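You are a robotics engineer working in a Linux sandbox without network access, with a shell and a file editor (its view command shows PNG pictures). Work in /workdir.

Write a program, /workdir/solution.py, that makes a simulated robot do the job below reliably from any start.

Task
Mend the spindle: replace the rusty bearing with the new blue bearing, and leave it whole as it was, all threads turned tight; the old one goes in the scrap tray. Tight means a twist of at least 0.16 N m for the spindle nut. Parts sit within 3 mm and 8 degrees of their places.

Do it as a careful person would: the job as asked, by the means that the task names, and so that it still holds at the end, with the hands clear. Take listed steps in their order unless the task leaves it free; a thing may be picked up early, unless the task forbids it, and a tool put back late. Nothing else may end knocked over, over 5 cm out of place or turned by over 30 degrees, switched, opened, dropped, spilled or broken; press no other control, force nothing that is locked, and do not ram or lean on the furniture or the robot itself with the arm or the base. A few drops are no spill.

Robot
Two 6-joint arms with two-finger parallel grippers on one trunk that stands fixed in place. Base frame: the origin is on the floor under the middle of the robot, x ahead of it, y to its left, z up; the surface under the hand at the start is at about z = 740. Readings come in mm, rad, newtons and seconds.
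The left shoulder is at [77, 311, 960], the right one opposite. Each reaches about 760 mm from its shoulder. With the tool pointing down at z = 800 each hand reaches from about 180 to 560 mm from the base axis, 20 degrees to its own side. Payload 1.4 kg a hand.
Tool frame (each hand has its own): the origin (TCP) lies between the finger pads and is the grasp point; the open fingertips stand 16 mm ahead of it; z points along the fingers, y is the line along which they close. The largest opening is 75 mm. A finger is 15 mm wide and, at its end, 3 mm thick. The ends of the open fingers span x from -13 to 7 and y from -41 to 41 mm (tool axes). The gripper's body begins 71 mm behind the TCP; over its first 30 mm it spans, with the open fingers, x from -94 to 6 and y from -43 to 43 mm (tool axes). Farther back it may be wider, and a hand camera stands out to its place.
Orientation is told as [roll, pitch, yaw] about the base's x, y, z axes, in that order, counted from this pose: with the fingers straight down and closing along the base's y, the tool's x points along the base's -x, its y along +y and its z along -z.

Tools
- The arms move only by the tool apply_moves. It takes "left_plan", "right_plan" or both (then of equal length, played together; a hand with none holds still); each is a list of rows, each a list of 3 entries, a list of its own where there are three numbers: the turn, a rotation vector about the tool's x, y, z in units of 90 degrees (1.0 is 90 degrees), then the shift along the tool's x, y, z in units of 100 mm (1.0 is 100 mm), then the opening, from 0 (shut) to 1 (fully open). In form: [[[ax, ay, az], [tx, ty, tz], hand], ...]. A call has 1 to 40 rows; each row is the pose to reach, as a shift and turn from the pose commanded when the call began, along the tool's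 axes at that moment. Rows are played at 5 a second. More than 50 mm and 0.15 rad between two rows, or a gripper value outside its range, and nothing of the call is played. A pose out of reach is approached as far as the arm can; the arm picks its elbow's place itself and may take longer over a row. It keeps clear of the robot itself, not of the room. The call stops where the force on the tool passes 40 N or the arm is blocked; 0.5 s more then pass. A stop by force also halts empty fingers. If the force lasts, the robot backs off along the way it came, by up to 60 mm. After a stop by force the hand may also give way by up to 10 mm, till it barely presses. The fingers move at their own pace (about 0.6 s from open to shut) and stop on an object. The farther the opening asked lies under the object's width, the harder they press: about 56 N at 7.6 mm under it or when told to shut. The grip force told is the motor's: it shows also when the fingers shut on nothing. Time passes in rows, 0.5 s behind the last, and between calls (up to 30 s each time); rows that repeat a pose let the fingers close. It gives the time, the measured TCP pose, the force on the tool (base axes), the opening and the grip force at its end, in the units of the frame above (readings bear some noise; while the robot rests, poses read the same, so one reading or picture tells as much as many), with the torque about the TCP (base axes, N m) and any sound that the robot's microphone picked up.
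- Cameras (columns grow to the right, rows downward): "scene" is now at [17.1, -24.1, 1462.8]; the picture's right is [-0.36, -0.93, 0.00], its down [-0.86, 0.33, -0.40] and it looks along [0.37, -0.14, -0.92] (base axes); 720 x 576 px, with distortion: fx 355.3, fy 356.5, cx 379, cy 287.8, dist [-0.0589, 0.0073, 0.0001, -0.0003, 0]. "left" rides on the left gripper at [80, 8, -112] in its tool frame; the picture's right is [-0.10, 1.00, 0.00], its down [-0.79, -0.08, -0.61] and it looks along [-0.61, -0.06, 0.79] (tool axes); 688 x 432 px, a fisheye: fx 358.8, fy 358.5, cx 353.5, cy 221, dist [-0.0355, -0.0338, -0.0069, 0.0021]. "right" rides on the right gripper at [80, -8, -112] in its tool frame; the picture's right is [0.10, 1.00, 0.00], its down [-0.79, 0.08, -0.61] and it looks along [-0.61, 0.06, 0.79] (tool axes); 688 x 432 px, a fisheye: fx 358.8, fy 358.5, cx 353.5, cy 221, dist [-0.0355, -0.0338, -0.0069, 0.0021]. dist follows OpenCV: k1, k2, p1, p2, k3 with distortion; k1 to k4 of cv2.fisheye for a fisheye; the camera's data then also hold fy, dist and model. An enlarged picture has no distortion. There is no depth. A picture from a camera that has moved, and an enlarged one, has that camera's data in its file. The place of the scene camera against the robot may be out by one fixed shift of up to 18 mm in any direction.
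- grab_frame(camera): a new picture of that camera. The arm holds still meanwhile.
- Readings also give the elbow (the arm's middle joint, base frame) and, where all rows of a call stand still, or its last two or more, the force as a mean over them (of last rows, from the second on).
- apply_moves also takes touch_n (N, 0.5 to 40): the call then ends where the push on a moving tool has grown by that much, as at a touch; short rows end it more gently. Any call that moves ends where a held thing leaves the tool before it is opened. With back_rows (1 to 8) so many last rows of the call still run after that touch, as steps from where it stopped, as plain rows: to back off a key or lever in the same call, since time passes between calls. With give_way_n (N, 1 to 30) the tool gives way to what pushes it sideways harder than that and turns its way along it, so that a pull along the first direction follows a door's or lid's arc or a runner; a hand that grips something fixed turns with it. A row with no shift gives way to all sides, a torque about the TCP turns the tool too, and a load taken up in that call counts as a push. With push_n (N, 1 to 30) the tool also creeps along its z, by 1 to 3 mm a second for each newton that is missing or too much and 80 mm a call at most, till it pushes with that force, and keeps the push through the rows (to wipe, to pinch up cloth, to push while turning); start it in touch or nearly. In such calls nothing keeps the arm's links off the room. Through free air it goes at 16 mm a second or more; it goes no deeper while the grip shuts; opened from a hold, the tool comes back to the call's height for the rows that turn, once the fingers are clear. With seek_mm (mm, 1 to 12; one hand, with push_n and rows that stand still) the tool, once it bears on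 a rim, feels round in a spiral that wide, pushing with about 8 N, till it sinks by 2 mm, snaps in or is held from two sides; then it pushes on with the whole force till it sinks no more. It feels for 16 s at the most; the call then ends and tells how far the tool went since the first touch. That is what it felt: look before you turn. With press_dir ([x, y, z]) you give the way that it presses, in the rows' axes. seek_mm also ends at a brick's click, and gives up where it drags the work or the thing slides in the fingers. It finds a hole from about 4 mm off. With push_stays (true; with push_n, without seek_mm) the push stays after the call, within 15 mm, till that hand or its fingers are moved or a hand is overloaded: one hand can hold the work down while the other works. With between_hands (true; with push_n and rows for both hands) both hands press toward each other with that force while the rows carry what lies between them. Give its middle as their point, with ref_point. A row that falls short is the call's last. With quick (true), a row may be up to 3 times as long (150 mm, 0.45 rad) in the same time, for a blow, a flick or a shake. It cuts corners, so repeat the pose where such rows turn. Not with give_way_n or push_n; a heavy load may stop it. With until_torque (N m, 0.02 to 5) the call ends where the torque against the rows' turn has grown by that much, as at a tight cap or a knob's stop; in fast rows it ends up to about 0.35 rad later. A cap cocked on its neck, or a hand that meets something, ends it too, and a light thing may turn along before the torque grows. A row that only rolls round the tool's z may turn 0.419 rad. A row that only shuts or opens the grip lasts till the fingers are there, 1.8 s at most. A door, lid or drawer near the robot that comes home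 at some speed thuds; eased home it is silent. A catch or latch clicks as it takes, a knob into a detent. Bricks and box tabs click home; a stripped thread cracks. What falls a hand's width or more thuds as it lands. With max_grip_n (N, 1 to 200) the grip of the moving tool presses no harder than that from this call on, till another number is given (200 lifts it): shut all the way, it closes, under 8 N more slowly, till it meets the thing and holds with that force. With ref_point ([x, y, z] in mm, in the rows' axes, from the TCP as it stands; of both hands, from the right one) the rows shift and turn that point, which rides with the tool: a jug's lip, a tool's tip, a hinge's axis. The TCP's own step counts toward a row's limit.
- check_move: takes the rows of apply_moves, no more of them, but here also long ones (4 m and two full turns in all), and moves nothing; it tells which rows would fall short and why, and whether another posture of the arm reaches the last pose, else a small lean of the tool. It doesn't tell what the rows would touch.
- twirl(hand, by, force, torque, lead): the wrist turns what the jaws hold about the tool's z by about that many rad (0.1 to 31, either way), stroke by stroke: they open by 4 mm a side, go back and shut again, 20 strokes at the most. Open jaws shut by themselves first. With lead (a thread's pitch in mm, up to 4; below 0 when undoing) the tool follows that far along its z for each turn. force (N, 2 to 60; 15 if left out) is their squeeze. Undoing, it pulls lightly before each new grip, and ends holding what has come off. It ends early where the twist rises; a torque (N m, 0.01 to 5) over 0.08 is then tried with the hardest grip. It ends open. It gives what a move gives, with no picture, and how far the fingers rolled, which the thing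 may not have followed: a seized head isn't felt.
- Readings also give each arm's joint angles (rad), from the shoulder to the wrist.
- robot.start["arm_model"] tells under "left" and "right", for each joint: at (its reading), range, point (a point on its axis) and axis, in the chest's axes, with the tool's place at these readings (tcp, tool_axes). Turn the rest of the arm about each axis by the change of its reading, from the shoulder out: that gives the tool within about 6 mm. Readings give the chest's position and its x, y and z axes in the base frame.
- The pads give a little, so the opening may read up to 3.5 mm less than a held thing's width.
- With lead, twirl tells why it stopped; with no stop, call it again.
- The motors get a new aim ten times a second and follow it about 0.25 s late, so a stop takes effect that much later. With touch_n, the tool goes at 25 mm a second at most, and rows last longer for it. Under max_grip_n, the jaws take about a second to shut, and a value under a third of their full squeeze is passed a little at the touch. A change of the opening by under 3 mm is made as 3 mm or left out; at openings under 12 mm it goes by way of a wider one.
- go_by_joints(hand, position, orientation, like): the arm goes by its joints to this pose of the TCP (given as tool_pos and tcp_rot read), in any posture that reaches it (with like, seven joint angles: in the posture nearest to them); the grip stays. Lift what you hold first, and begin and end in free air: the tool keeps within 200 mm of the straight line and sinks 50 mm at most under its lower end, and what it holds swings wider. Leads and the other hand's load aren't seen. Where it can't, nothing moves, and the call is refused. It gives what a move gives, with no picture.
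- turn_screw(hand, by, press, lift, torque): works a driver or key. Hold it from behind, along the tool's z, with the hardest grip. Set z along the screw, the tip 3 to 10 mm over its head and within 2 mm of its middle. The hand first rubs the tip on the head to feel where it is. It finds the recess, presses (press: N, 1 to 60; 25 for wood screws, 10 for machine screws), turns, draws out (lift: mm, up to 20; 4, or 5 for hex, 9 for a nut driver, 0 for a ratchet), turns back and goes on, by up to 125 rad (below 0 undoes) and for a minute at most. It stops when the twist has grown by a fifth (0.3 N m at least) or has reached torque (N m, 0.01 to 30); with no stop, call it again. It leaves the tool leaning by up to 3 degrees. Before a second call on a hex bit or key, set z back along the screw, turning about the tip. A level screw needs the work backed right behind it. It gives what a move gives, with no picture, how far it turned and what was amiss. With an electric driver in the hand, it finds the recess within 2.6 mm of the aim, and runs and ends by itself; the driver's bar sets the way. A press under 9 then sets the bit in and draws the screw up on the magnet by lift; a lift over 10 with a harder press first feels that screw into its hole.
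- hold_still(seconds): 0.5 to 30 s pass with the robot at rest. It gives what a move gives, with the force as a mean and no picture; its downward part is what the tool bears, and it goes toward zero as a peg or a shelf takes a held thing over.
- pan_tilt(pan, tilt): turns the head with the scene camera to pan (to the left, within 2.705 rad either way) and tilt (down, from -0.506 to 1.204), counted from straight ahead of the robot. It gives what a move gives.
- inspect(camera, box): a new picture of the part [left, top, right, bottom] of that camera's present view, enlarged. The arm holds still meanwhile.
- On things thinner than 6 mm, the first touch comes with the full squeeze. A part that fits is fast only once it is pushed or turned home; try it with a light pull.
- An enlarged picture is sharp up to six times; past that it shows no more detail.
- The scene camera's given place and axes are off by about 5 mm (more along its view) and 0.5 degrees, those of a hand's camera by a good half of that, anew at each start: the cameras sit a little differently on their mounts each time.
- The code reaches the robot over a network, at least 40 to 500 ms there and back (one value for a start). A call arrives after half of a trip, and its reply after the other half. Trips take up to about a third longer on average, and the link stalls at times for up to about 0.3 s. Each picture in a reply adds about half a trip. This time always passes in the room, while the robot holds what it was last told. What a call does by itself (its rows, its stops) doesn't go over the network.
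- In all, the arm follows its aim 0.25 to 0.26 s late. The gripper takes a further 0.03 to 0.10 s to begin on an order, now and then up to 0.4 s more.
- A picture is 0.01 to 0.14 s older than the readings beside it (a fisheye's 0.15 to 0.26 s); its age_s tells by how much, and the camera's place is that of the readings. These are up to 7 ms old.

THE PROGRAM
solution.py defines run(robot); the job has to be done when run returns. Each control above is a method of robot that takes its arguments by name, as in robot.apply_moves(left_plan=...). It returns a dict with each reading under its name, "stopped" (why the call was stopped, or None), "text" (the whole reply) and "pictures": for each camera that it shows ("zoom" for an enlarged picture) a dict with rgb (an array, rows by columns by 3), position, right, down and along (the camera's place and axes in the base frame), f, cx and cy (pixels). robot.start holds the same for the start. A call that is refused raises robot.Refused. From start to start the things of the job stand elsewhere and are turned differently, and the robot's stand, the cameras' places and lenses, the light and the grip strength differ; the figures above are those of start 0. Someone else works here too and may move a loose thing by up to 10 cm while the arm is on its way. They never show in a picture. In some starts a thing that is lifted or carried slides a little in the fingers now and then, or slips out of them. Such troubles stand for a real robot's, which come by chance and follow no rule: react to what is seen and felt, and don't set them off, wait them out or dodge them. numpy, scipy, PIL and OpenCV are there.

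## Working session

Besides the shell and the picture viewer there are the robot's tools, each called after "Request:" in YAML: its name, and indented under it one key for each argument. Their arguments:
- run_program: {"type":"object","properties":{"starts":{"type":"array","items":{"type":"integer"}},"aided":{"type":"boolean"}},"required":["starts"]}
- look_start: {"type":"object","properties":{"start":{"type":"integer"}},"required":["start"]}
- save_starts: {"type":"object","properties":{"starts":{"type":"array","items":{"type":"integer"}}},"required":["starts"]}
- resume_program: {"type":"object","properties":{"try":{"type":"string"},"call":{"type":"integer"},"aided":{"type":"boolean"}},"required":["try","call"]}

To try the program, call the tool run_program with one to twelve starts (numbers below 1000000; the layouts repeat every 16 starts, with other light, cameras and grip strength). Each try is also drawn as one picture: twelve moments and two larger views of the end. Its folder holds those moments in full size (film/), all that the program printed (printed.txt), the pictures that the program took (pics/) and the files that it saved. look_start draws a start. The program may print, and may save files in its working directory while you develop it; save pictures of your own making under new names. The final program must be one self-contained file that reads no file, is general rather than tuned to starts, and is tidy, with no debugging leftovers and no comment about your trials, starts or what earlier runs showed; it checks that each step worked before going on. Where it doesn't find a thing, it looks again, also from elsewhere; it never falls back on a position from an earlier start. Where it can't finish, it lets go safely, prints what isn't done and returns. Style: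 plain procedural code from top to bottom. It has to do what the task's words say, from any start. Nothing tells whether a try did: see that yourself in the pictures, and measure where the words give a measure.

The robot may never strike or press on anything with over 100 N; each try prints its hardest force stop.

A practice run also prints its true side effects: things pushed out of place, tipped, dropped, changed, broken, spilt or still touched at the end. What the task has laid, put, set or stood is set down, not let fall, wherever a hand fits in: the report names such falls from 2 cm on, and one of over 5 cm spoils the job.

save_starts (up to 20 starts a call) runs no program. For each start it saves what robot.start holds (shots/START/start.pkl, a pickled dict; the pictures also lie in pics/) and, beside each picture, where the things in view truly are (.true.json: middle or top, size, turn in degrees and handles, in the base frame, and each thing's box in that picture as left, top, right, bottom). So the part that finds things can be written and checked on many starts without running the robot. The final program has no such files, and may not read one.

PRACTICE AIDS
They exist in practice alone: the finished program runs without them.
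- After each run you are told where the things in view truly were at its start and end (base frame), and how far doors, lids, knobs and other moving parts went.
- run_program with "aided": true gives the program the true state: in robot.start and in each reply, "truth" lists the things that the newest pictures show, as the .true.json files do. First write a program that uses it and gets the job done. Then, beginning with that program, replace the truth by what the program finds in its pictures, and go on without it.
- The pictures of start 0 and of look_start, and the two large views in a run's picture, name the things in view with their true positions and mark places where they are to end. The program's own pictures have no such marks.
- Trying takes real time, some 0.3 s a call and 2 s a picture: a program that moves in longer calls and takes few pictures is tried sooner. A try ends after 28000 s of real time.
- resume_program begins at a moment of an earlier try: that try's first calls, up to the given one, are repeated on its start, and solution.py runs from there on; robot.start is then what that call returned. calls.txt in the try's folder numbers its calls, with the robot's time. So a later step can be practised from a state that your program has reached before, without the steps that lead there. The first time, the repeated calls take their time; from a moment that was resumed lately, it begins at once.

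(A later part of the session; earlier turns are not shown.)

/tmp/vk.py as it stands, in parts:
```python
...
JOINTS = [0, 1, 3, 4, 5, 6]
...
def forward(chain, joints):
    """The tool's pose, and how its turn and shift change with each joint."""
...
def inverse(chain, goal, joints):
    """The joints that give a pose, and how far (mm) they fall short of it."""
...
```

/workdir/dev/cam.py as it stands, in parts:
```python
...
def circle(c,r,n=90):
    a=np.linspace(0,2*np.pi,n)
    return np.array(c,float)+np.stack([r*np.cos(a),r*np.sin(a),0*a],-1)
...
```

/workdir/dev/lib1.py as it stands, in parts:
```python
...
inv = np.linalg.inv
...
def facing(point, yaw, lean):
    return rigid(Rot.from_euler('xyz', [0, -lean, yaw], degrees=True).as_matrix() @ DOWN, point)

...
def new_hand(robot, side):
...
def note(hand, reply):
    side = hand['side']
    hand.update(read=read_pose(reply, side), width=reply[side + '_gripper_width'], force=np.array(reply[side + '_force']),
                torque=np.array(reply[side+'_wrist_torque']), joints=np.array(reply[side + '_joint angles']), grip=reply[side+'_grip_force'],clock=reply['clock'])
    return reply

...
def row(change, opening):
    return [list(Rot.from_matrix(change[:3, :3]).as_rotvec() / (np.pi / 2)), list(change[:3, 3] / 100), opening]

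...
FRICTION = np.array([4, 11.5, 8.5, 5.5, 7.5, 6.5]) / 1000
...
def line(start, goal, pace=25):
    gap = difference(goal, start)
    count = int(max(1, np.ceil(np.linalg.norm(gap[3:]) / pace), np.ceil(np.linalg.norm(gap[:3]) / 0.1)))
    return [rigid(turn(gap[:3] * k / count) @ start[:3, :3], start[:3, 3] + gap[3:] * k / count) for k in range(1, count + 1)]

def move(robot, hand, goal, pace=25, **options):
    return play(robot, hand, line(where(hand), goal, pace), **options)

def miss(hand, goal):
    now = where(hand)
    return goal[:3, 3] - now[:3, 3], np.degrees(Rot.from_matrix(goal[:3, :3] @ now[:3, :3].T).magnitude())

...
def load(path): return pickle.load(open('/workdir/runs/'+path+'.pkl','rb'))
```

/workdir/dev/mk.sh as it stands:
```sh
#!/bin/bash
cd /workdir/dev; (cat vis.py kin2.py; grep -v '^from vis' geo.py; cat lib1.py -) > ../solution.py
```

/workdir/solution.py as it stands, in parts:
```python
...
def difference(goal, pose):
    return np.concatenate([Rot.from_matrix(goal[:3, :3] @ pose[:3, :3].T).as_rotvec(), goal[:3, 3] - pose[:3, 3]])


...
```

```bash
cd /workdir/dev; cat > /tmp/plot.py <<'E'
import pickle,numpy as np,cv2,sys
W=240;H=240
M=np.full((3*H,6*W,3),255,np.uint8)
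for r,s in enumerate((8,11,0)):
    L,=pickle.load(open(f'/workdir/runs/010_start{s}/sys.pkl','rb'))
    d=np.array([l[0] for l in L]); q=np.array([l[1] for l in L])
    for j in range(6):
        o=np.array([j*W+W/2,r*H+H/2])
        cv2.rectangle(M,(j*W,r*H),(j*W+W,r*H+H),(0,0,0))
        cv2.line(M,(j*W,r*H+H),(j*W+W,r*H),(200,200,200))
        P=(o+np.c_[d[:,j],-q[:,j]]*4.5).astype(int)
        for k in range(47): cv2.line(M,tuple(P[k]),tuple(P[k+1]),(255,0,0)); cv2.circle(M,tuple(P[k]),2,(255,0,0),-1)
        for k in range(48,len(P)): cv2.circle(M,tuple(P[k]),2,(0,0,255) if d[k,j]>d[k-1,j] else (0,160,0),-1)
cv2.imwrite('/tmp/a.png',M)
L,=pickle.load(open(f'/workdir/runs/010_start8/sys.pkl','rb'))
np.set_printoptions(precision=1,suppress=True,linewidth=150)
for l in L[:70]: print(l[0],l[1],l[0]-l[1],l[3])
E
python3 /tmp/plot.py
```

```text
[0. 0. 0. 0. 0. 0.] [-9.4 -4.7 -2.9 13.5  3.6  2.4] [  9.4   4.7   2.9 -13.5  -3.6  -2.4] [-5.   1.8 -1.8]
[3. 3. 3. 3. 3. 3.] [-3.1 -4.2 -3.1 10.3  4.9  3.6] [ 6.1  7.2  6.1 -7.3 -1.9 -0.6] [ 2.5 -0.8  2.2]
[6. 6. 6. 6. 6. 6.] [ 1.2 -3.4 -1.9  9.3  5.   3.9] [ 4.8  9.4  7.9 -3.3  1.   2.1] [0.8 0.8 1.6]
[9. 9. 9. 9. 9. 9.] [ 6.8 -1.1 -2.  10.9  7.5  6.4] [ 2.2 10.1 11.  -1.9  1.5  2.6] [-1.8  1.2  1.1]
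[12. 12. 12. 12. 12. 12.] [ 8.1  0.   9.4 10.6  7.4  5.8] [ 3.9 12.   2.6  1.4  4.6  6.2] [ 1.3 -0.9  1.2]
[15. 15. 15. 15. 15. 15.] [ 7.9  2.8 10.8 12.4  7.3  5.6] [ 7.1 12.2  4.2  2.6  7.7  9.4] [ 1.  -0.2  1.3]
[18. 18. 18. 18. 18. 18.] [13.2  8.9 13.9 13.1 12.7  7.8] [ 4.8  9.1  4.1  4.9  5.3 10.2] [-0.4  1.1  0.3]
[21. 21. 21. 21. 21. 21.] [17.5  7.6 19.4 12.  12.3 17. ] [ 3.5 13.4  1.6  9.   8.7  4. ] [ 1.5 -0.3  0.5]
[24. 24. 24. 24. 24. 24.] [20.6 12.3 20.1 17.6 16.1 16.2] [ 3.4 11.7  3.9  6.4  7.9  7.8] [1.2 0.3 0.5]
[21. 21. 21. 21. 21. 21.] [20.  18.6 20.5 23.9 15.9 15.6] [ 1.   2.4  0.5 -2.9  5.1  5.4] [-4.2  2.1 -0.8]
[18. 18. 18. 18. 18. 18.] [19.2 17.2 21.3 21.5 16.1 16.8] [-1.2  0.8 -3.3 -3.5  1.9  1.2] [-1.3  0.2 -1. ]
[15. 15. 15. 15. 15. 15.] [16.  17.2 21.2 21.5 13.6 13.6] [-1.  -2.2 -6.2 -6.5  1.4  1.4] [-2.5  0.8 -1.1]
[12. 12. 12. 12. 12. 12.] [14.7 17.3 19.3 15.3 11.7 14.2] [-2.7 -5.3 -7.3 -3.3  0.3 -2.2] [ 5.6 -2.3  1.6]
[9. 9. 9. 9. 9. 9.] [15.  17.2 18.2 14.5 14.  15.5] [-6.  -8.2 -9.2 -5.5 -5.  -6.5] [-0.4 -1.3 -0.2]
[6. 6. 6. 6. 6. 6.] [12.1 16.3 10.8 11.9 11.8 13.7] [ -6.1 -10.3  -4.8  -5.9  -5.8  -7.7] [-4.2  1.5 -3.2]
[3. 3. 3. 3. 3. 3.] [10.6 16.2  8.1 11.6 11.5 12.2] [ -7.6 -13.2  -5.1  -8.6  -8.5  -9.2] [ 2.9 -1.4 -0.3]
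[0. 0. 0. 0. 0. 0.] [ 6.2 17.3  3.3  6.3  9.4  5.9] [ -6.2 -17.3  -3.3  -6.3  -9.4  -5.9] [ 4.5 -2.2  0. ]
[-3. -3. -3. -3. -3. -3.] [ 0.3 14.2  4.8 -2.1  3.6  2. ] [ -3.3 -17.2  -7.8  -0.9  -6.6  -5. ] [-3.2  1.1 -2.2]
[-6. -6. -6. -6. -6. -6.] [-0.   9.9  5.5 -4.4  2.5  1.7] [ -6.  -15.9 -11.5  -1.6  -8.5  -7.7] [ 1.6 -0.4 -1. ]
[-9. -9. -9. -9. -9. -9.] [-2.6  9.5  3.3 -3.8  0.2 -4.7] [ -6.4 -18.5 -12.3  -5.2  -9.2  -4.3] [ 3.9 -2.1 -1.1]
[-12. -12. -12. -12. -12. -12.] [-10.2   6.9  -0.9  -4.9  -7.4  -7.2] [ -1.8 -18.9 -11.1  -7.1  -4.6  -4.8] [-0.4 -0.3 -2. ]
[-15. -15. -15. -15. -15. -15.] [-11.4   3.   -4.6 -10.3  -7.6 -11.3] [ -3.6 -18.  -10.4  -4.7  -7.4  -3.7] [ 1.1 -0.7 -1.4]
[-18. -18. -18. -18. -18. -18.] [-12.4   1.7 -10.3 -15.2  -7.8 -11.3] [ -5.6 -19.7  -7.7  -2.8 -10.2  -6.7] [-5.2  0.3 -3.9]
[-21. -21. -21. -21. -21. -21.] [-16.2  -0.9 -12.  -18.7 -11.  -19.7] [ -4.8 -20.1  -9.   -2.3 -10.   -1.3] [-0.9 -0.6 -3.3]
[-24. -24. -24. -24. -24. -24.] [-21.1  -3.4 -17.6 -19.6 -13.  -18.6] [ -2.9 -20.6  -6.4  -4.4 -11.   -5.4] [-1.3  0.4 -3.2]
[-21. -21. -21. -21. -21. -21.] [-21.1  -2.9 -19.9 -22.8 -13.1 -18.6] [  0.1 -18.1  -1.1   1.8  -7.9  -2.4] [ 4.4 -2.1  0.5]
[-18. -18. -18. -18. -18. -18.] [-19.7  -3.6 -19.1 -20.9 -13.2 -19.2] [  1.7 -14.4   1.1   2.9  -4.8   1.2] [-0.9 -0.5 -0.8]
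[-15. -15. -15. -15. -15. -15.] [-16.8  -4.9 -16.4 -21.3 -11.  -18.3] [  1.8 -10.1   1.4   6.3  -4.    3.3] [ 2.7 -2.   1.2]
[-12. -12. -12. -12. -12. -12.] [-15.8  -4.4 -14.9 -17.4 -13.  -19.3] [ 3.8 -7.6  2.9  5.4  1.   7.3] [ 5.5 -1.4  3.1]
[-9. -9. -9. -9. -9. -9.] [-14.3  -4.3 -13.8 -12.6 -10.5 -17.9] [ 5.3 -4.7  4.8  3.6  1.5  8.9] [1.3 0.4 0.2]
[-6. -6. -6. -6. -6. -6.] [-11.4  -4.3 -13.4 -10.9 -10.5 -18.1] [ 5.4 -1.7  7.4  4.9  4.5 12.1] [2.2 0.9 0.5]
[-3. -3. -3. -3. -3. -3.] [ -7.9  -4.1  -9.4  -1.4 -10.3  -9.9] [ 4.9  1.1  6.4 -1.6  7.3  6.9] [ 5.8 -1.5  1.7]
[0. 0. 0. 0. 0. 0.] [-2.8 -4.8 -6.7 -3.4 -5.2 -9.7] [2.8 4.8 6.7 3.4 5.2 9.7] [0.3 0.6 1.6]
[3. 3. 3. 3. 3. 3.] [-0.6 -2.5 -5.7  2.3 -4.5 -2.7] [3.6 5.5 8.7 0.7 7.5 5.7] [0.6 0.1 0.5]
[6. 6. 6. 6. 6. 6.] [ 0.1 -3.7  6.6 -2.8 -5.3 -2. ] [ 5.9  9.7 -0.6  8.8 11.3  8. ] [-0.1  0.6  0.8]
[9. 9. 9. 9. 9. 9.] [ 6.9 -1.2  9.2  4.9  1.1 -0.3] [ 2.1 10.2 -0.2  4.1  7.9  9.3] [0.8 0.4 0.5]
[12. 12. 12. 12. 12. 12.] [ 7.9  0.1 11.6  6.2  2.3  5.6] [ 4.1 11.9  0.4  5.8  9.7  6.4] [-1.   0.8  0.2]
[15. 15. 15. 15. 15. 15.] [11.4  4.2 11.  12.8  8.7 12.9] [ 3.6 10.8  4.   2.2  6.3  2.1] [ 0.5 -0.1  0.8]
[18. 18. 18. 18. 18. 18.] [12.4  8.6 12.  15.4  8.5 11.9] [5.6 9.4 6.  2.6 9.5 6.1] [-2.8  2.2 -1.1]
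[21. 21. 21. 21. 21. 21.] [17.4 13.8 12.3 19.9 13.4 12. ] [3.6 7.2 8.7 1.1 7.6 9. ] [-0.4  0.2  0.9]
[24. 24. 24. 24. 24. 24.] [19.8 16.4 20.  18.7 18.2 17.3] [4.2 7.6 4.  5.3 5.8 6.7] [-1.2  1.5  1. ]
[24. 24. 24. 24. 24. 24.] [19.8 16.4 20.  18.7 18.2 17.3] [4.2 7.6 4.  5.3 5.8 6.7] [0.5 0.4 0.3]
[24. 24. 24. 24. 24. 24.] [19.9 18.2 17.8 21.1 18.2 17.4] [4.1 5.8 6.2 2.9 5.8 6.6] [-0.5  1.2  0.6]
[24. 24. 24. 24. 24. 24.] [19.9 18.2 17.8 21.1 18.2 17.4] [4.1 5.8 6.2 2.9 5.8 6.6] [-0.4  0.5  0.4]
[-24. -24. -24. -24. -24. -24.] [-21.2   7.7 -20.7 -12.5 -17.9 -19.8] [ -2.8 -31.7  -3.3 -11.5  -6.1  -4.2] [ 0.9 -0.9 -2.5]
[-24. -24. -24. -24. -24. -24.] [-21.8   7.8 -20.8 -12.4 -18.  -20.4] [ -2.2 -31.8  -3.2 -11.6  -6.   -3.6] [-0.7 -0.3 -2.6]
[-24. -24. -24. -24. -24. -24.] [-21.6   2.8 -18.7 -14.6 -17.9 -19.2] [ -2.4 -26.8  -5.3  -9.4  -6.1  -4.8] [ 1.2 -0.7 -0.2]
[-24. -24. -24. -24. -24. -24.] [-21.7   3.2 -19.3 -14.4 -17.9 -19.3] [ -2.3 -27.2  -4.7  -9.6  -6.1  -4.7] [ 0.4 -1.1 -0.8]
[  2.7  -8.1 -13.3 -11.1   8.5  10.3] [ -2.1   0.9  -9.  -21.    7.    4.6] [ 4.8 -9.  -4.3  9.9  1.4  5.7] [-3.1  1.7 -2.5]
[  2.1   8.    1.3  10.    8.5 -12.4] [-0.6  2.   0.9 -3.9  4.9 -5.7] [ 2.8  6.1  0.3 13.9  3.7 -6.7] [ 3.  -0.8  3.2]
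[  7.1 -16.3   6.7  -7.5   9.8   1. ] [  5.4  -3.8  15.  -10.3   6.2   0.2] [  1.7 -12.5  -8.4   2.8   3.7   0.8] [ 6.  -1.8  1.5]
[ -4.   -2.7 -13.7  -8.6   4.6   3.7] [  1.8  -2.1  -0.1 -10.8   5.9  -0.4] [ -5.8  -0.6 -13.5   2.2  -1.3   4. ] [ 0.8 -0.5  0.2]
[ 2.3 -4.1 14.4 11.1  5.   3.8] [ 2.3 -3.2 21.8 -5.6  4.2  0.1] [-0.  -0.8 -7.4 16.7  0.8  3.6] [ 4.7 -1.6  0.8]
[  3.8  -3.9 -10.6   5.1   0.7  -4.7] [ 0.4 -1.9 18.2 -1.3  1.5 -3.7] [  3.3  -2.  -28.8   6.4  -0.8  -1. ] [ 2.5 -1.5 -0.3]
[-0.3 13.6 12.6 -3.3  1.9 -4.5] [ 0.7 -1.9 20.2 -3.3  3.9 -1.5] [-0.9 15.5 -7.6  0.1 -2.  -2.9] [ 1.7 -1.2  1.5]
[ 1.9 -5.7 -3.1  9.  -7.4  3.1] [ 1.1 -2.  19.2 -2.2  0.6 -3. ] [  0.8  -3.6 -22.4  11.2  -8.    6.1] [-3.4  0.8 -2.3]
[ -8.3  11.6   8.3  -6.   10.2 -11. ] [-6.6 -1.9 20.6 -3.8  5.5 -8.6] [ -1.8  13.6 -12.3  -2.2   4.7  -2.4] [ 1.1 -0.5  0.2]
[ -3.3 -12.2  -1.4   6.8  -7.3 -11.2] [-3.4 -3.6 12.4  2.2 -2.7 -9.4] [  0.1  -8.7 -13.9   4.6  -4.5  -1.8] [ 3.2 -1.2 -0.3]
[ -1.9 -10.6 -11.9   1.8  -5.4   4.3] [-2.8 -1.6 -0.6  3.1 -0.7  1. ] [  0.9  -9.  -11.3  -1.3  -4.8   3.3] [-4.5  1.8 -3.5]
[-6.  15.5 -3.9 -9.1  3.5 10.7] [-0.3 -0.9 -0.3 -1.9  2.5  6.4] [-5.7 16.4 -3.6 -7.2  1.   4.3] [-2.7  1.5  0.4]
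[-1.2 15.9 -0.  -1.7  3.2 12.4] [ 0.2  4.5  2.1 -1.7  1.2  9.8] [-1.4 11.4 -2.1  0.   2.   2.6] [-8.   3.6 -2.2]
[ 9.  -1.4  7.5 -0.1  0.8  7.1] [ 6.4  4.1  0.8 -1.   0.   9. ] [ 2.5 -5.5  6.7  0.9  0.8 -1.9] [ 5.2 -0.7  1. ]
[ -1.7   8.2   6.1   9.9 -10.4   5.7] [ 1.8  5.8  0.9  3.2 -3.7 10.4] [-3.5  2.4  5.2  6.8 -6.7 -4.6] [ 3.2 -1.   1.8]
[  8.5  16.4 -14.1   8.4  13.   11.4] [ 6.1  7.9 -9.3  7.4 10.8 12.6] [ 2.5  8.5 -4.8  1.   2.2 -1.2] [-5.6  2.6 -2.8]
[-7.  16.5 11.3  7.4 -0.5 -6.7] [-0.7  7.5 10.4  6.   4.3  0.1] [-6.3  9.   0.9  1.4 -4.8 -6.8] [ 5.4 -3.6  2.4]
[ 6.  14.8 -6.8  0.9 -1.5 10.8] [5.2 7.6 6.1 4.3 3.4 5.8] [  0.9   7.2 -12.8  -3.4  -4.9   4.9] [-1.4  2.3 -1.4]
[ -9.2   8.1   3.3 -10.8   5.9 -12.1] [-2.   9.   0.2 -1.2  5.7 -7.1] [-7.2 -0.8  3.1 -9.6  0.2 -5. ] [ 0.  -0.3 -0.2]
[  5.2   0.4  12.4 -10.    9.2 -10.8] [ 3.9  8.3  6.7 -5.1  6.7 -7.2] [ 1.3 -7.8  5.7 -4.9  2.5 -3.7] [-1.   1.7  0.3]
[-3.1 -2.4 13.5  1.4 -6.5 -6.5] [-0.6  8.1 10.  -5.1 -2.4 -7.7] [ -2.5 -10.6   3.5   6.6  -4.1   1.2] [ 3.  -2.5  0.9]
[  7.8  -9.6 -10.9  -4.9   2.3   1.4] [ 4.1  1.5  6.3 -5.8 -0.4 -6.9] [  3.7 -11.1 -17.2   0.9   2.7   8.3] [ 2.5 -0.7 -1.6]
```

View /tmp/a.png

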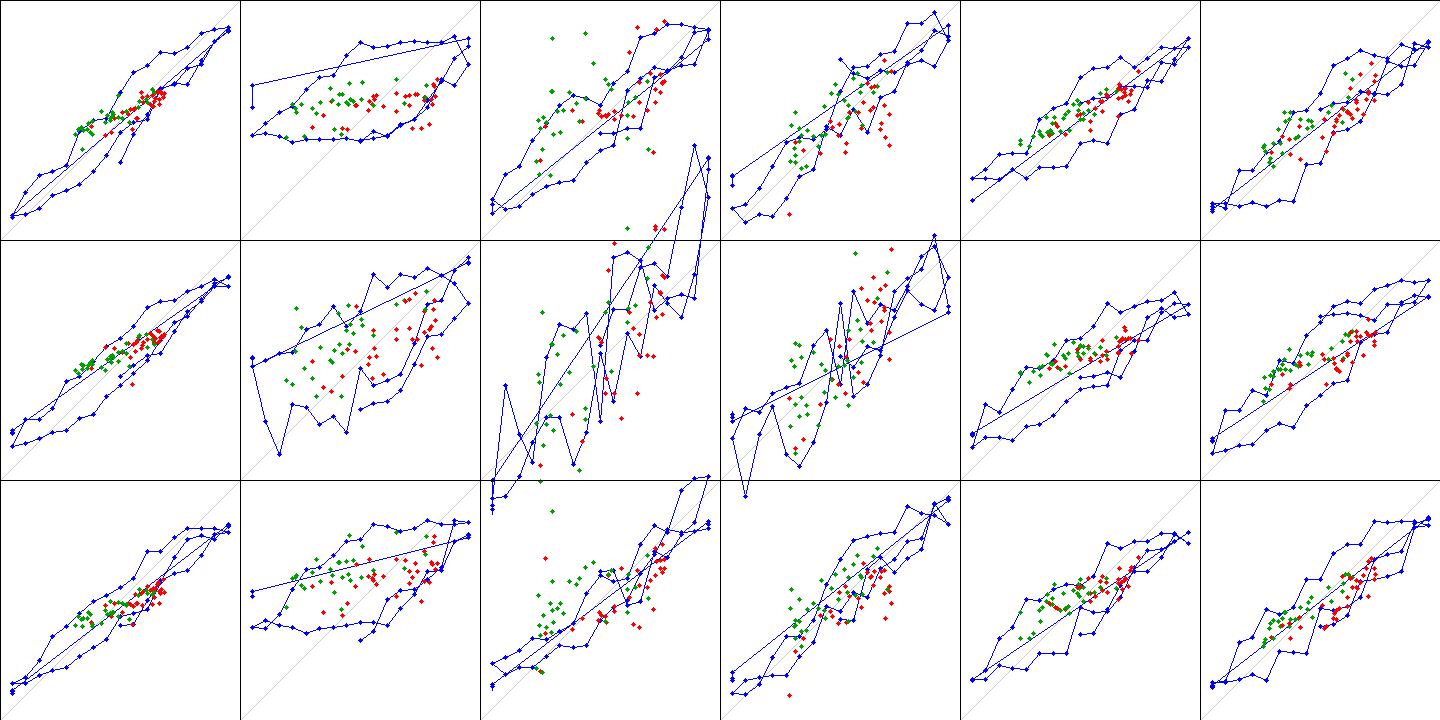

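```bash
cd /workdir/dev; python3 - <<'E'
import pickle,numpy as np
np.set_printoptions(precision=1,suppress=True,linewidth=170)
L,=pickle.load(open(f'/workdir/runs/010_start11/sys.pkl','rb'))
for l in L[:60]: print(l[0][:4],l[1],l[2].round(0),l[3],round(l[5],1))
E
```

```text
[0. 0. 0. 0.] [ -3.7 -10.9   3.2   0.7  -3.8   9.7] [ -4. -10.   3.   1.  -4.   9.] [-6.8  0.8 -1.4] 3.8
[3. 3. 3. 3.] [-1.2 -9.7 11.3 -1.6 -3.7 10.2] [ -2. -10.  10.  -1.  -2.   9.] [-8.9  2.6 -3.6] 4.8
[6. 6. 6. 6.] [ 0.9 -9.3 11.1  3.1 -2.7 10.3] [-0. -8. 10.  4. -4.  9.] [1.5 1.1 1.1] 5.8
[9. 9. 9. 9.] [ 1.5 -6.8 20.5  2.2 -3.9  9.9] [ 2. -8. 24. -1. -4.  9.] [ 8.1 -0.2  3.2] 6.8
[12. 12. 12. 12.] [ 6.3 -0.9 21.4  9.5  1.9  8.7] [ 7. -1. 24.  8.  2.  9.] [-9.   1.9 -2. ] 7.7
[15. 15. 15. 15.] [10.8  5.2 18.5 15.4  9.4 12.3] [10.  4. 21. 15.  9. 11.] [-12.1   2.4  -3.6] 8.7
[18. 18. 18. 18.] [12.9  5.8 33.8 12.4 11.4 12.3] [12. 11. 26. 18. 10. 11.] [-9.3  1.5 -3.5] 9.7
[21. 21. 21. 21.] [16.4  9.2 47.7 11.1  9.3 12.9] [17. 11. 45. 13. 10. 13.] [-10.4   2.9  -3.2] 10.8
[24. 24. 24. 24.] [16.4 12.6 36.2 18.4 10.  17.7] [17. 11. 40. 15. 10. 18.] [-2.8  1.5 -0.6] 11.8
[21. 21. 21. 21.] [17.8 17.  19.  25.2 15.  17.2] [17. 14. 24. 23. 15. 18.] [-6.3  1.3 -3.1] 12.8
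[18. 18. 18. 18.] [16.3 18.8  9.5 22.9 13.2 17.7] [17. 20. 10. 23. 14. 16.] [ 3.3  0.4 -0.1] 13.8
[15. 15. 15. 15.] [15.2 20.3 12.5 16.4 13.  16.6] [16. 20. 16. 16. 14. 16.] [-3.5  1.1 -1.7] 14.8
[12. 12. 12. 12.] [13.3 18.4 16.6 11.1 11.9 15.6] [14. 20. 17. 11. 12. 16.] [-6.2  1.  -2.6] 15.8
[9. 9. 9. 9.] [13.1 19.   0.8 12.2 10.5 12.5] [14. 18.  3. 11. 12. 13.] [-2.7 -0.4 -0.8] 16.7
[6. 6. 6. 6.] [11.6 16.1  5.8  8.1 12.6 13. ] [12. 18.  3.  9. 12. 13.] [ 1.9 -0.1 -0.1] 17.7
[3. 3. 3. 3.] [ 7.5 19.  -9.3 15.3  7.5 11.9] [ 7. 18. -5. 13.  9. 11.] [-10.5   0.1  -4.6] 18.7
[0. 0. 0. 0.] [ 4.8 10.9  1.4 -5.4  4.8  8.3] [ 5. 11.  2. -5.  5.  8.] [11.4 -2.   2.4] 19.8
[-3. -3. -3. -3.] [  3.    7.4 -16.    6.6   4.3   5.5] [  3.  11. -23.  11.   5.   6.] [-4.7  0.6 -2.9] 20.8
[-6. -6. -6. -6.] [ -0.3  11.9 -23.1   3.1  -0.   -0.7] [ -0.  11. -21.   2.  -0.  -1.] [ 6.  -0.4  1.9] 21.8
[-9. -9. -9. -9.] [ -3.7   7.9 -12.7  -5.3  -1.9  -0. ] [ -4.   9. -14.  -5.  -2.  -1.] [ 6.6 -0.6  1.4] 22.8
[-12. -12. -12. -12.] [ -4.8   6.7 -12.8  -6.   -1.6  -8. ] [ -5.   4.  -7. -10.  -2.  -8.] [-1.4  0.1 -2.5] 23.8
[-15. -15. -15. -15.] [-10.7   1.6 -18.3  -7.4  -6.6  -6.8] [-11.   2. -18.  -6.  -7.  -8.] [-3.3 -0.1 -2.6] 24.8
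[-18. -18. -18. -18.] [-13.2   1.5 -26.  -11.6 -11.8 -11.2] [-14.  -1. -19. -15. -11. -11.] [ 9.2 -1.5  3.5] 25.8
[-21. -21. -21. -21.] [-13.2  -0.1 -30.3 -10.7  -9.9 -11.2] [-14.  -3. -23. -15. -11. -13.] [-8.   1.3 -3.6] 26.8
[-24. -24. -24. -24.] [-19.2  -1.5 -30.8 -17.5 -19.5 -20.8] [-19.  -3. -24. -20. -19. -22.] [-3.4  0.6 -2.6] 27.8
[-21. -21. -21. -21.] [-18.5 -13.8  -5.7 -30.4 -17.3 -20.2] [-19. -17.   2. -34. -18. -20.] [-7.6  1.1 -3.9] 29.1
[-18. -18. -18. -18.] [-17.4 -20.9 -16.5 -16.5 -17.2 -19. ] [-17. -17. -23. -13. -18. -20.] [-8.2  0.7 -3.3] 30.1
[-15. -15. -15. -15.] [-16.1  -9.9 -22.8 -10.2 -17.8 -18.8] [-16. -14. -16. -15. -18. -20.] [ 8.2 -0.2  2.3] 31.2
[-12. -12. -12. -12.] [-15.7 -10.5   0.5 -20.9 -14.7 -15.6] [-16. -14.   7. -24. -14. -15.] [-5.1  0.8 -2.6] 32.4
[-9. -9. -9. -9.] [-13.1 -14.4   8.  -23.6 -14.3 -14. ] [-14. -14.   7. -22. -14. -15.] [-0.9 -0.1 -0.3] 33.4
[-6. -6. -6. -6.] [-12.1 -12.5   6.7 -18.3 -12.4 -15.1] [-12. -14.  10. -20. -12. -15.] [ 5.2 -0.4  2.5] 34.4
[-3. -3. -3. -3.] [ -8.1 -16.   10.4  -9.5  -9.2 -10.2] [ -9. -14.   7.  -8.  -9. -10.] [4.4 0.5 1.1] 35.5
[0. 0. 0. 0.] [ -5.7  -2.  -13.6  12.5  -6.5  -8. ] [ -5.  -5.  -7.   9.  -7. -10.] [-8.1  1.3 -2.9] 36.5
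[3. 3. 3. 3.] [-3.  -5.7 22.7 -8.1 -5.8 -5.3] [-4. -3. 21. -6. -5. -4.] [-6.6  1.2 -2.5] 37.4
[6. 6. 6. 6.] [-0.2 -4.5 23.9 -5.4 -5.6 -4.5] [-0. -3. 23. -5. -5. -4.] [ 0.1  0.3 -0.8] 38.4
[9. 9. 9. 9.] [ 4.4 -3.2 22.2  0.9  2.   3.9] [ 3. -3. 24.  1.  3.  4.] [-6.1  0.4 -1.8] 39.4
[12. 12. 12. 12.] [ 8.2  3.8 11.  15.2  4.4  5.7] [ 9.  6.  9. 16.  3.  4.] [-8.1  1.4 -2.7] 40.4
[15. 15. 15. 15.] [ 9.6 12.3 13.6 18.1  4.4  6.1] [10. 13. 16. 16.  5.  6.] [-4.1  1.2 -1.1] 41.4
[18. 18. 18. 18.] [13.5 13.3 14.6 20.1 10.5 12.9] [14. 13. 19. 18. 12. 13.] [3.8 0.4 1.1] 42.7
[21. 21. 21. 21.] [17.  19.8 13.7 27.6 12.6 14.4] [17. 21. 10. 30. 14. 15.] [-0.1  0.7  0. ] 43.7
[24. 24. 24. 24.] [18.4 22.7 42.4 12.  12.4 13.8] [19. 23. 44. 11. 14. 15.] [ 5.7 -0.5  1.4] 44.7
[24. 24. 24. 24.] [18.4 21.5 45.1 10.5 12.4 13.9] [19. 23. 44. 11. 14. 15.] [5.2 0.2 1.2] 45.6
[24. 24. 24. 24.] [18.6 21.6 44.8 10.6 12.4 14.1] [19. 23. 44. 11. 14. 15.] [ 4.7 -0.2  1.5] 46.6
[24. 24. 24. 24.] [18.6 21.6 44.8 10.6 12.4 14.1] [19. 23. 44. 11. 14. 15.] [4.4 0.3 0.8] 47.6
[-24. -24. -24. -24.] [-15.6  -1.4 -26.8 -13.6 -16.4 -17.4] [-16.  -1. -26. -13. -18. -18.] [-0.5  0.1 -1.8] 48.7
[-24. -24. -24. -24.] [-16.2   0.2 -32.3 -12.8 -16.6 -17.9] [-16.  -3. -26. -15. -18. -18.] [ 4.9 -0.5  1.2] 49.7
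[-24. -24. -24. -24.] [-16.4   0.5 -33.3 -12.2 -16.7 -18.1] [-17.  -3. -26. -15. -18. -18.] [ 4.8 -2.4  0.5] 50.7
[-24. -24. -24. -24.] [-16.6   0.8 -34.3 -11.5 -16.7 -18.3] [-17.  -3. -26. -15. -18. -18.] [ 5.5 -1.5  1.1] 51.7
[  2.7  -8.1 -13.3 -11.1] [ -5.3  -6.1 -23.4  -8.6   1.4   6.2] [ -5.  -3. -28.  -5.   2.   6.] [-4.6  1.5 -2. ] 52.7
[ 2.1  8.   1.3 10. ] [-1.5  4.7 -7.4 16.6  1.5 -3.9] [ -2.   7. -11.  20.   2.  -4.] [9.  0.4 2.5] 53.9
[  7.1 -16.3   6.7  -7.5] [  5.4  -4.6  10.6 -10.2   7.2   0. ] [ 5. -0.  2. -5.  7. -1.] [13.6  0.1  3.1] 55.0
[ -4.   -2.7 -13.7  -8.6] [-1.7  2.4 -3.2 -8.3  2.7 -2. ] [ -2.  -0.   2. -12.   3.  -3.] [0.  0.4 0. ] 56.0
[ 2.3 -4.1 14.4 11.1] [ 0.5 -8.2 29.   0.   1.  -1.9] [ 2. -5. 23.  4.  3. -1.] [-8.   0.  -2.9] 57.1
[  3.8  -3.9 -10.6   5.1] [ 4.  -3.7  3.4  4.2  2.9 -1.4] [ 3. -5.  7.  2.  3. -1.] [-2.9  1.6 -1.6] 58.3
[-0.3 13.6 12.6 -3.3] [-0.2 -1.2  9.4 -2.4  3.1 -0.6] [-0. -1. 10. -5.  3. -1.] [ 6.1 -0.6  3.5] 59.3
[ 1.9 -5.7 -3.1  9. ] [  3.8   2.1 -10.9  15.7   1.3   0.4] [ 3. -1. -5. 13.  3. -1.] [-0.1 -0.2 -1.3] 60.3
[-8.3 11.6  8.3 -6. ] [-2.   4.5 -7.3  1.6  4.5 -3.4] [-2. -0. -0. -3.  5. -4.] [ 0.5 -0.3  2.2] 61.3
[ -3.3 -12.2  -1.4   6.8] [ 2.7 -1.8 -1.5  8.1  0.9 -6.6] [ 2. -0. -4.  9.  2. -6.] [-9.4  1.5 -4.1] 62.4
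[ -1.9 -10.6 -11.9   1.8] [  0.9  -0.4 -14.4   6.6  -0.4  -2.5] [ -0.  -1. -11.   4.  -0.  -3.] [ 8.5 -1.2  3. ] 63.5
[-6.  15.5 -3.9 -9.1] [ -1.1   6.8 -18.2   3.3   1.3   5.4] [ -2.   6. -14.   1.   2.   4.] [-11.7   1.5  -3.2] 64.5
```

```bash
cd /workdir/dev; ./mk.sh <<'E'
def play2(robot, hand, poses, G, C, rest=0):
    chain, start = hand['chain'], hand['aim']
    joints = inverse(chain, hand['read'], hand['joints'][JOINTS])[0]
    lag = inverse(chain, start, joints)[0] - joints
    low, high = -C*FRICTION, C*FRICTION
    if len(poses) == 1:
        low, high = np.minimum(low, lag), np.maximum(high, lag)
    rows = []
    for pose in poses:
        target = inverse(chain, pose, joints)[0]
        lag = np.clip(lag + G * (target - joints), low, high)
        joints = target
        aim = forward(chain, joints + lag)[0]
        rows.append(row(inv(start) @ aim, hand['opening']))
    note(hand, robot.apply_moves(left_plan=rows+rows[-1:]*rest))
    hand['aim'] = aim
def run(robot):
    h=new_hand(robot,'left')
    c=[t for t in robot.start['truth'] if t['name']=='spindle housing'][0]['centre']
    sp=np.array([c[0],c[1],740.])
    b=np.degrees(np.arctan2(sp[1]-300,sp[0]-60))
    move(robot,h,facing(sp+[0,0,190],b,20))
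    rng=np.random.default_rng(0)
    L={}
    for k in range(10):
      for G,C in ((0,1),(1,1),(3,.6),(1,.5)):
        goal=facing(sp+[-10,0,180]+rng.uniform(-12,12,3),b+rng.uniform(-5,5),20+rng.uniform(-2,2))
        play2(robot,h,line(h['read'],goal,6),8,1)
        e=[miss(h,goal)]
        for n in range(5):
            play2(robot,h,[goal],G,C); e.append(miss(h,goal))
        L.setdefault((G,C),[]).append([(*x[0],x[1]) for x in e])
    for k,v in L.items():
        v=np.array(v); d=np.linalg.norm(v[...,:3],axis=2)
        print(k,'rms',np.sqrt((d**2).mean(0)),'best',np.minimum.accumulate(d,1).mean(0),'worst',np.minimum.accumulate(d,1).max(0),'xyz',np.sqrt((v[:,2:]**2).mean((0,1))))
E
```

```text
(no output)
```

Request:
run_program:
  starts: [8,11,0]
  aided: true

```text
start 8: the program ran to its end; ended at 241 s after 241 calls; force stops 0; side effects: none; picture: runs/011_start8/film.png
truly, at the start (base frame, mm): blue bearing middle [319.0, 76.0, 746.0], turned 3.0 degrees; spindle housing middle [430.0, 150.0, 807.0], turned -90.0 degrees; belt pulley middle [430.0, 150.0, 841.0], turned -90.0 degrees; spindle nut middle [430.0, 150.0, 861.0], turned -90.0 degrees; scrap tray top [477.0, -2.0, 744.0], turned 113.0 degrees; scrap tray middle [477.0, -2.0, 753.0], turned 113.0 degrees
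truly, at the end (base frame, mm): blue bearing middle [319.0, 76.0, 746.0], turned 3.0 degrees; spindle housing middle [430.0, 150.0, 807.0], turned -90.0 degrees; belt pulley middle [430.0, 150.0, 841.0], turned -90.0 degrees; spindle nut middle [430.0, 150.0, 861.0], turned -90.0 degrees; scrap tray top [477.0, -2.0, 744.0], turned 113.0 degrees; scrap tray middle [477.0, -2.0, 753.0], turned 113.0 degrees; spindle leaflet middle [721.0, 216.0, 873.0], turned -92.0 degrees
   2.3 move       [431.5 152.4 930.8] [ -0.3 -19.5 -21.8] F [ 1.5 -0.8  0.5] T [0.08 0.08 0.03] w 75.1 0.1 
(0, 1) rms [2.28 1.86 1.74 1.32 0.95 1.13] best [2.07 1.46 1.31 1.09 0.83 0.78] worst [3.84 3.35 3.35 2.12 1.53 1.44] xyz [0.83 0.57 0.86 0.27]
(1, 1) rms [2.06 1.16 1.06 1.04 0.86 0.87] best [1.99 1.08 0.89 0.81 0.61 0.54] worst [2.72 2.03 1.41 1.41 1.05 0.85] xyz [0.51 0.46 0.67 0.21]
(3, 0.6) rms [2.68 1.46 1.8  1.21 1.38 1.47] best [2.65 1.29 1.14 0.78 0.72 0.59] worst [3.46 2.66 2.31 1.55 1.55 1.25] xyz [0.82 0.5  1.13 0.28]
(1, 0.5) rms [1.98 1.89 1.78 1.65 1.37 1.15] best [1.81 1.2  1.05 0.72 0.64 0.56] worst [3.41 3.41 3.34 1.66 1.63 1.63] xyz [0.58 0.49 1.3  0.26]

start 11: the program ran to its end; ended at 265 s after 241 calls; force stops 0; side effects: none; picture: runs/011_start11/film.png
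truly, at the start (base frame, mm): blue bearing middle [429.0, -46.0, 746.0], turned 80.0 degrees; spindle housing middle [530.0, 250.0, 807.0], turned -90.0 degrees; belt pulley middle [530.0, 250.0, 841.0], turned -90.0 degrees; spindle nut middle [530.0, 250.0, 861.0], turned -90.0 degrees; scrap tray top [449.0, 113.0, 744.0], turned -169.0 degrees; scrap tray middle [449.0, 113.0, 753.0], turned -169.0 degrees
truly, at the end (base frame, mm): blue bearing middle [429.0, -46.0, 746.0], turned 80.0 degrees; spindle housing middle [530.0, 250.0, 807.0], turned -90.0 degrees; belt pulley middle [530.0, 250.0, 841.0], turned -90.0 degrees; spindle nut middle [530.0, 250.0, 861.0], turned -90.0 degrees; scrap tray top [449.0, 113.0, 744.0], turned -169.0 degrees; scrap tray middle [449.0, 113.0, 753.0], turned -169.0 degrees; spindle leaflet middle [869.0, 336.0, 873.0], turned -93.0 degrees
   2.9 move       [528.7 250.9 930.9] [  0.1 -20.   -5.8] F [-8.6  1.9 -2.4] T [-0.04  0.06  0.02] w 74.9 0.1 
(0, 1) rms [2.45 2.5  2.84 2.46 2.13 3.  ] best [2.25 1.74 1.48 1.07 0.86 0.61] worst [3.96 3.96 3.96 2.25 1.64 1.24] xyz [1.01 0.64 2.35 0.39]
(1, 1) rms [2.76 1.68 1.86 2.23 2.07 1.95] best [2.15 1.29 1.08 0.9  0.76 0.76] worst [6.34 2.65 2.34 1.92 1.92 1.92] xyz [1.15 0.43 1.62 0.34]
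(3, 0.6) rms [2.26 2.14 1.04 1.85 1.9  1.83] best [2.06 1.34 0.77 0.75 0.72 0.63] worst [3.5  3.5  1.68 1.68 1.68 1.1 ] xyz [0.91 0.5  1.34 0.27]
(1, 0.5) rms [2.7  2.35 1.29 1.93 2.66 2.41] best [2.51 1.75 0.92 0.79 0.74 0.72] worst [4.19 4.19 2.32 1.6  1.55 1.36] xyz [1.02 0.32 1.85 0.36]

start 0: the program ran to its end; ended at 255 s after 241 calls; force stops 0; side effects: none; picture: runs/011_start0/film.png
truly, at the start (base frame, mm): blue bearing middle [273.0, 11.0, 746.0], turned 130.0 degrees; spindle housing middle [380.0, 50.0, 807.0], turned -90.0 degrees; belt pulley middle [380.0, 50.0, 841.0], turned -90.0 degrees; spindle nut middle [380.0, 50.0, 861.0], turned -90.0 degrees; scrap tray top [432.0, -107.0, 744.0], turned -133.0 degrees; scrap tray middle [432.0, -107.0, 753.0], turned -133.0 degrees
truly, at the end (base frame, mm): blue bearing middle [273.0, 11.0, 746.0], turned 130.0 degrees; spindle housing middle [380.0, 50.0, 807.0], turned -90.0 degrees; belt pulley middle [380.0, 50.0, 841.0], turned -90.0 degrees; spindle nut middle [380.0, 50.0, 861.0], turned -90.0 degrees; scrap tray top [432.0, -107.0, 744.0], turned -133.0 degrees; scrap tray middle [432.0, -107.0, 753.0], turned -133.0 degrees; spindle leaflet middle [698.0, -60.0, 873.0], turned -84.0 degrees
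   4.4 move       [380.1  50.1 929.4] [ -0.1 -19.9 -37.7] F [-6.   6.1 -1.7] T [-0.03  0.01 -0.07] w 74.9 0.0 
(0, 1) rms [1.52 1.84 1.93 1.76 1.58 1.48] best [1.44 1.15 1.1  0.91 0.83 0.81] worst [2.52 2.52 2.52 1.56 1.56 1.41] xyz [0.81 0.75 1.29 0.31]
(1, 1) rms [2.21 1.58 1.55 1.41 0.93 1.28] best [2.04 1.28 0.85 0.77 0.7  0.66] worst [3.38 2.21 1.57 1.53 1.3  1.3 ] xyz [0.68 0.62 0.94 0.23]
(3, 0.6) rms [2.1  1.59 1.47 1.19 1.31 0.87] best [1.9  1.36 1.14 0.85 0.73 0.57] worst [3.85 3.14 3.14 1.56 1.29 1.04] xyz [0.56 0.68 0.86 0.22]
(1, 0.5) rms [1.97 1.48 1.14 1.7  1.42 1.25] best [1.85 1.3  0.83 0.76 0.66 0.63] worst [3.   2.29 1.46 1.26 1.06 1.06] xyz [0.55 0.56 1.15 0.25]
```

```bash
cd /workdir/dev; cat > /tmp/kf.py <<'E'
import sys; sys.path.insert(0,'/workdir/dev')
src=open('/workdir/solution.py').read().split('def run(')[0]
exec(src)
def basis(ch,q,mode):
    pose,J=forward(ch,q); R=pose[:3,:3]; Z=np.zeros((3,3)); I=np.eye(3)
    Jr=J.copy(); Jr[3:]=0
    return np.hstack([J,Jr,np.vstack([Z,I]),np.vstack([I,Z]),np.vstack([Z,R]),np.vstack([R,Z])])
def test(sig,pn,verbose=False):
    out=[]
    for run in ('009_start0','009_start15','009_start8','008_start14','008_start4','008_start8'):
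        h,L=load(run+'/log'); ch=h['chain']
        P=np.diag(np.repeat(sig,[6,6,3,3,3,3])**2.); x=np.zeros(24); last=None
        for k,l in enumerate(L):
            if l['share']<.6: continue
            q=inverse(ch,l['read'],l['joints'][JOINTS])[0]
            B=basis(ch,q,0); y=difference(l['true'],l['read'])
            if last is not None:
                d=min(1,np.linalg.norm(q-last))
                P=P+np.diag(np.repeat(np.array(pn),[6,6,3,3,3,3])**2.)
                out.append((d,*(y-B@x)))
            S=B@P@B.T+np.diag([.002]*3+[.3]*3)**2; K=P@B.T@np.linalg.inv(S); x=x+K@(y-B@x); P=P-K@B@P; last=q
        if verbose: print(run,(x[:12]*1000).round(0),x[12:15],x[15:18]*1000,x[18:21],x[21:]*1000)
    o=np.array(out); big=o[:,0]>.3
    return np.r_[np.degrees(np.sqrt((o[big,1:4]**2).mean(0))),np.sqrt((o[big,4:]**2).mean(0))],np.r_[np.degrees(np.sqrt((o[~big,1:4]**2).mean(0))),np.sqrt((o[~big,4:]**2).mean(0))]
for sig in ([0,0,5,.05,0,0],[.03,0,0,0,0,0],[.03,0,5,0,0,0],[0,.03,3,0,0,0],[0,.03,3,0,3,0],[.003,.03,3,0,3,.005],[.01,.03,3,0,3,.005],[.03,0,5,0,5,0],[.03,0,0,0,5,0],[.03,.03,5,.03,5,.03],[0,0,3,.03,3,.04]):
    print(sig,*test(np.array(sig),[.0015,0,.5,0.002,0,0]))
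test(np.array([.003,.03,3,0,3,.005]),[.0015,0,.5,0.002,0,0],True)
E
python3 /tmp/kf.py
```

```text
Traceback (most recent call last):
  File "/tmp/kf.py", line 26, in <module>
    print(sig,*test(np.array(sig),[.0015,0,.5,0.002,0,0]))
               ~~~~^^^^^^^^^^^^^^^^^^^^^^^^^^^^^^^^^^^^^^
  File "/tmp/kf.py", line 11, in test
    h,L=load(run+'/log'); ch=h['chain']
                             ~^^^^^^^^^
KeyError: 'chain'
```

```bash
cd /workdir/dev; sed -i "s|ch=h\['chain'\]|ch=arm_chain(pickle.load(open('/workdir/shots/'+run.split('start')[1]+'/start.pkl','rb')),'left')|" /tmp/kf.py; python3 /tmp/kf.py
```

```text
Traceback (most recent call last):
  File "/tmp/kf.py", line 26, in <module>
    print(sig,*test(np.array(sig),[.0015,0,.5,0.002,0,0]))
               ~~~~^^^^^^^^^^^^^^^^^^^^^^^^^^^^^^^^^^^^^^
  File "/tmp/kf.py", line 14, in test
    if l['share']<.6: continue
       ~^^^^^^^^^
TypeError: tuple indices must be integers or slices, not str
```

```bash
cd /workdir/dev; grep -n "LOG.append" ../runs/008_start4/solution.py; sed -i "s|            if l\['share'\]<.6: continue|            if not isinstance(l,dict): l=dict(read=l[0],true=l[1],share=l[2],joints=l[3])\n            if l['share']<.6: continue|" /tmp/kf.py; python3 /tmp/kf.py
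```

```text
Traceback (most recent call last):
  File "/tmp/kf.py", line 27, in <module>
    print(sig,*test(np.array(sig),[.0015,0,.5,0.002,0,0]))
               ~~~~^^^^^^^^^^^^^^^^^^^^^^^^^^^^^^^^^^^^^^
  File "/tmp/kf.py", line 15, in test
    if l['share']<.6: continue
       ^^^^^^^^^^^^^
ValueError: The truth value of an array with more than one element is ambiguous. Use a.any() or a.all()
```

```bash
cd /workdir/dev; sed -n '/^def run/,$p' ../runs/008_start4/solution.py
```

```text
def run(robot):
    h=new_hand(robot,'left'); ch=arm_chain(robot.start,'left')
    aim=h['read'].copy(); log=[]
    rng=np.random.default_rng(0)
    def go(goal,pace=25,rest=0):
        nonlocal aim
        change=inv(aim)@goal; vector=Rot.from_matrix(change[:3,:3]).as_rotvec()
        count=int(min(36,max(1,np.ceil(np.linalg.norm(change[:3,3])/pace),np.ceil(np.linalg.norm(vector)/0.11))))
        rows=[row(rigid(turn(vector*k/count),change[:3,3]*k/count),1) for k in range(1,count+1)]
        r=note(h,robot.apply_moves(left_plan=rows+rows[-1:]*rest))
        aim=goal
        log.append((aim,h['read'],h['joints'],h['force'],h['torque'],r['stopped']))
    c=facing([400,300,930],0,15)
    go(c); q0,_=inverse(ch,c,h['joints'][JOINTS]); q=q0
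    for k in range(70):
        amp=[0.12,0.03,0.012][k%3]
        q=q0+(q-q0)*(0.3 if k%3==0 else 1)+rng.uniform(-1,1,6)*amp
        go(forward(ch,q)[0],rest=2 if k>50 else 0)
    save('log',ch,log)
```

```bash
cd /workdir/dev; sed -i "s|,'008_start14','008_start4','008_start8'||" /tmp/kf.py; python3 /tmp/kf.py
```

```text
[0, 0, 5, 0.05, 0, 0] [0.38 0.38 0.33 1.4  1.32 0.78] [0.11 0.1  0.18 0.59 0.88 0.61]
[0.03, 0, 0, 0, 0, 0] [0.16 0.17 0.26 1.08 1.18 0.73] [0.08 0.08 0.17 0.55 0.89 0.61]
[0.03, 0, 5, 0, 0, 0] [0.15 0.17 0.26 0.79 1.05 0.69] [0.08 0.08 0.17 0.54 0.88 0.59]
[0, 0.03, 3, 0, 0, 0] [0.18 0.18 0.26 1.47 1.42 0.78] [0.09 0.08 0.17 0.59 0.88 0.61]
[0, 0.03, 3, 0, 3, 0] [0.16 0.18 0.26 0.88 1.21 0.78] [0.09 0.08 0.17 0.56 0.89 0.6 ]
[0.003, 0.03, 3, 0, 3, 0.005] [0.16 0.16 0.26 0.86 1.2  0.74] [0.09 0.08 0.17 0.56 0.89 0.6 ]
[0.01, 0.03, 3, 0, 3, 0.005] [0.16 0.16 0.26 0.81 1.18 0.7 ] [0.09 0.08 0.17 0.56 0.9  0.6 ]
[0.03, 0, 5, 0, 5, 0] [0.16 0.17 0.26 0.75 1.17 0.68] [0.08 0.08 0.17 0.54 0.91 0.59]
[0.03, 0, 0, 0, 5, 0] [0.16 0.17 0.26 0.8  1.21 0.76] [0.08 0.08 0.17 0.54 0.94 0.6 ]
[0.03, 0.03, 5, 0.03, 5, 0.03] [0.18 0.17 0.26 0.79 1.23 0.72] [0.08 0.08 0.17 0.55 0.91 0.6 ]
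[0, 0, 3, 0.03, 3, 0.04] [0.21 0.23 0.29 0.86 1.2  0.77] [0.09 0.08 0.17 0.56 0.88 0.6 ]
009_start0 [ -2.   3.   1.  -5.  -4.  -3.   5.   1.   1.   1.   6. -86.] [-1.11 -0.15 -2.28] [ 5.34 -1.09  2.41] [-1.08  3.96 -2.23] [ 1.17 -0.87  2.4 ]
009_start15 [ -1.  -0.   6.   1.  -7.   1.   8.   5.   5.   5.  28. -26.] [ 2.35  1.23 -2.55] [ 6.67 -6.95 -0.41] [-0.96  1.43 -0.83] [-0.5   4.59  0.72]
009_start8 [ 4. -0.  6.  4.  2.  0. -3.  5.  5.  5. 27.  5.] [ 2.75  1.04 -2.4 ] [-2.45 -2.   -1.46] [-0.3  -0.24 -1.41] [ 0.02  1.81 -0.14]
```

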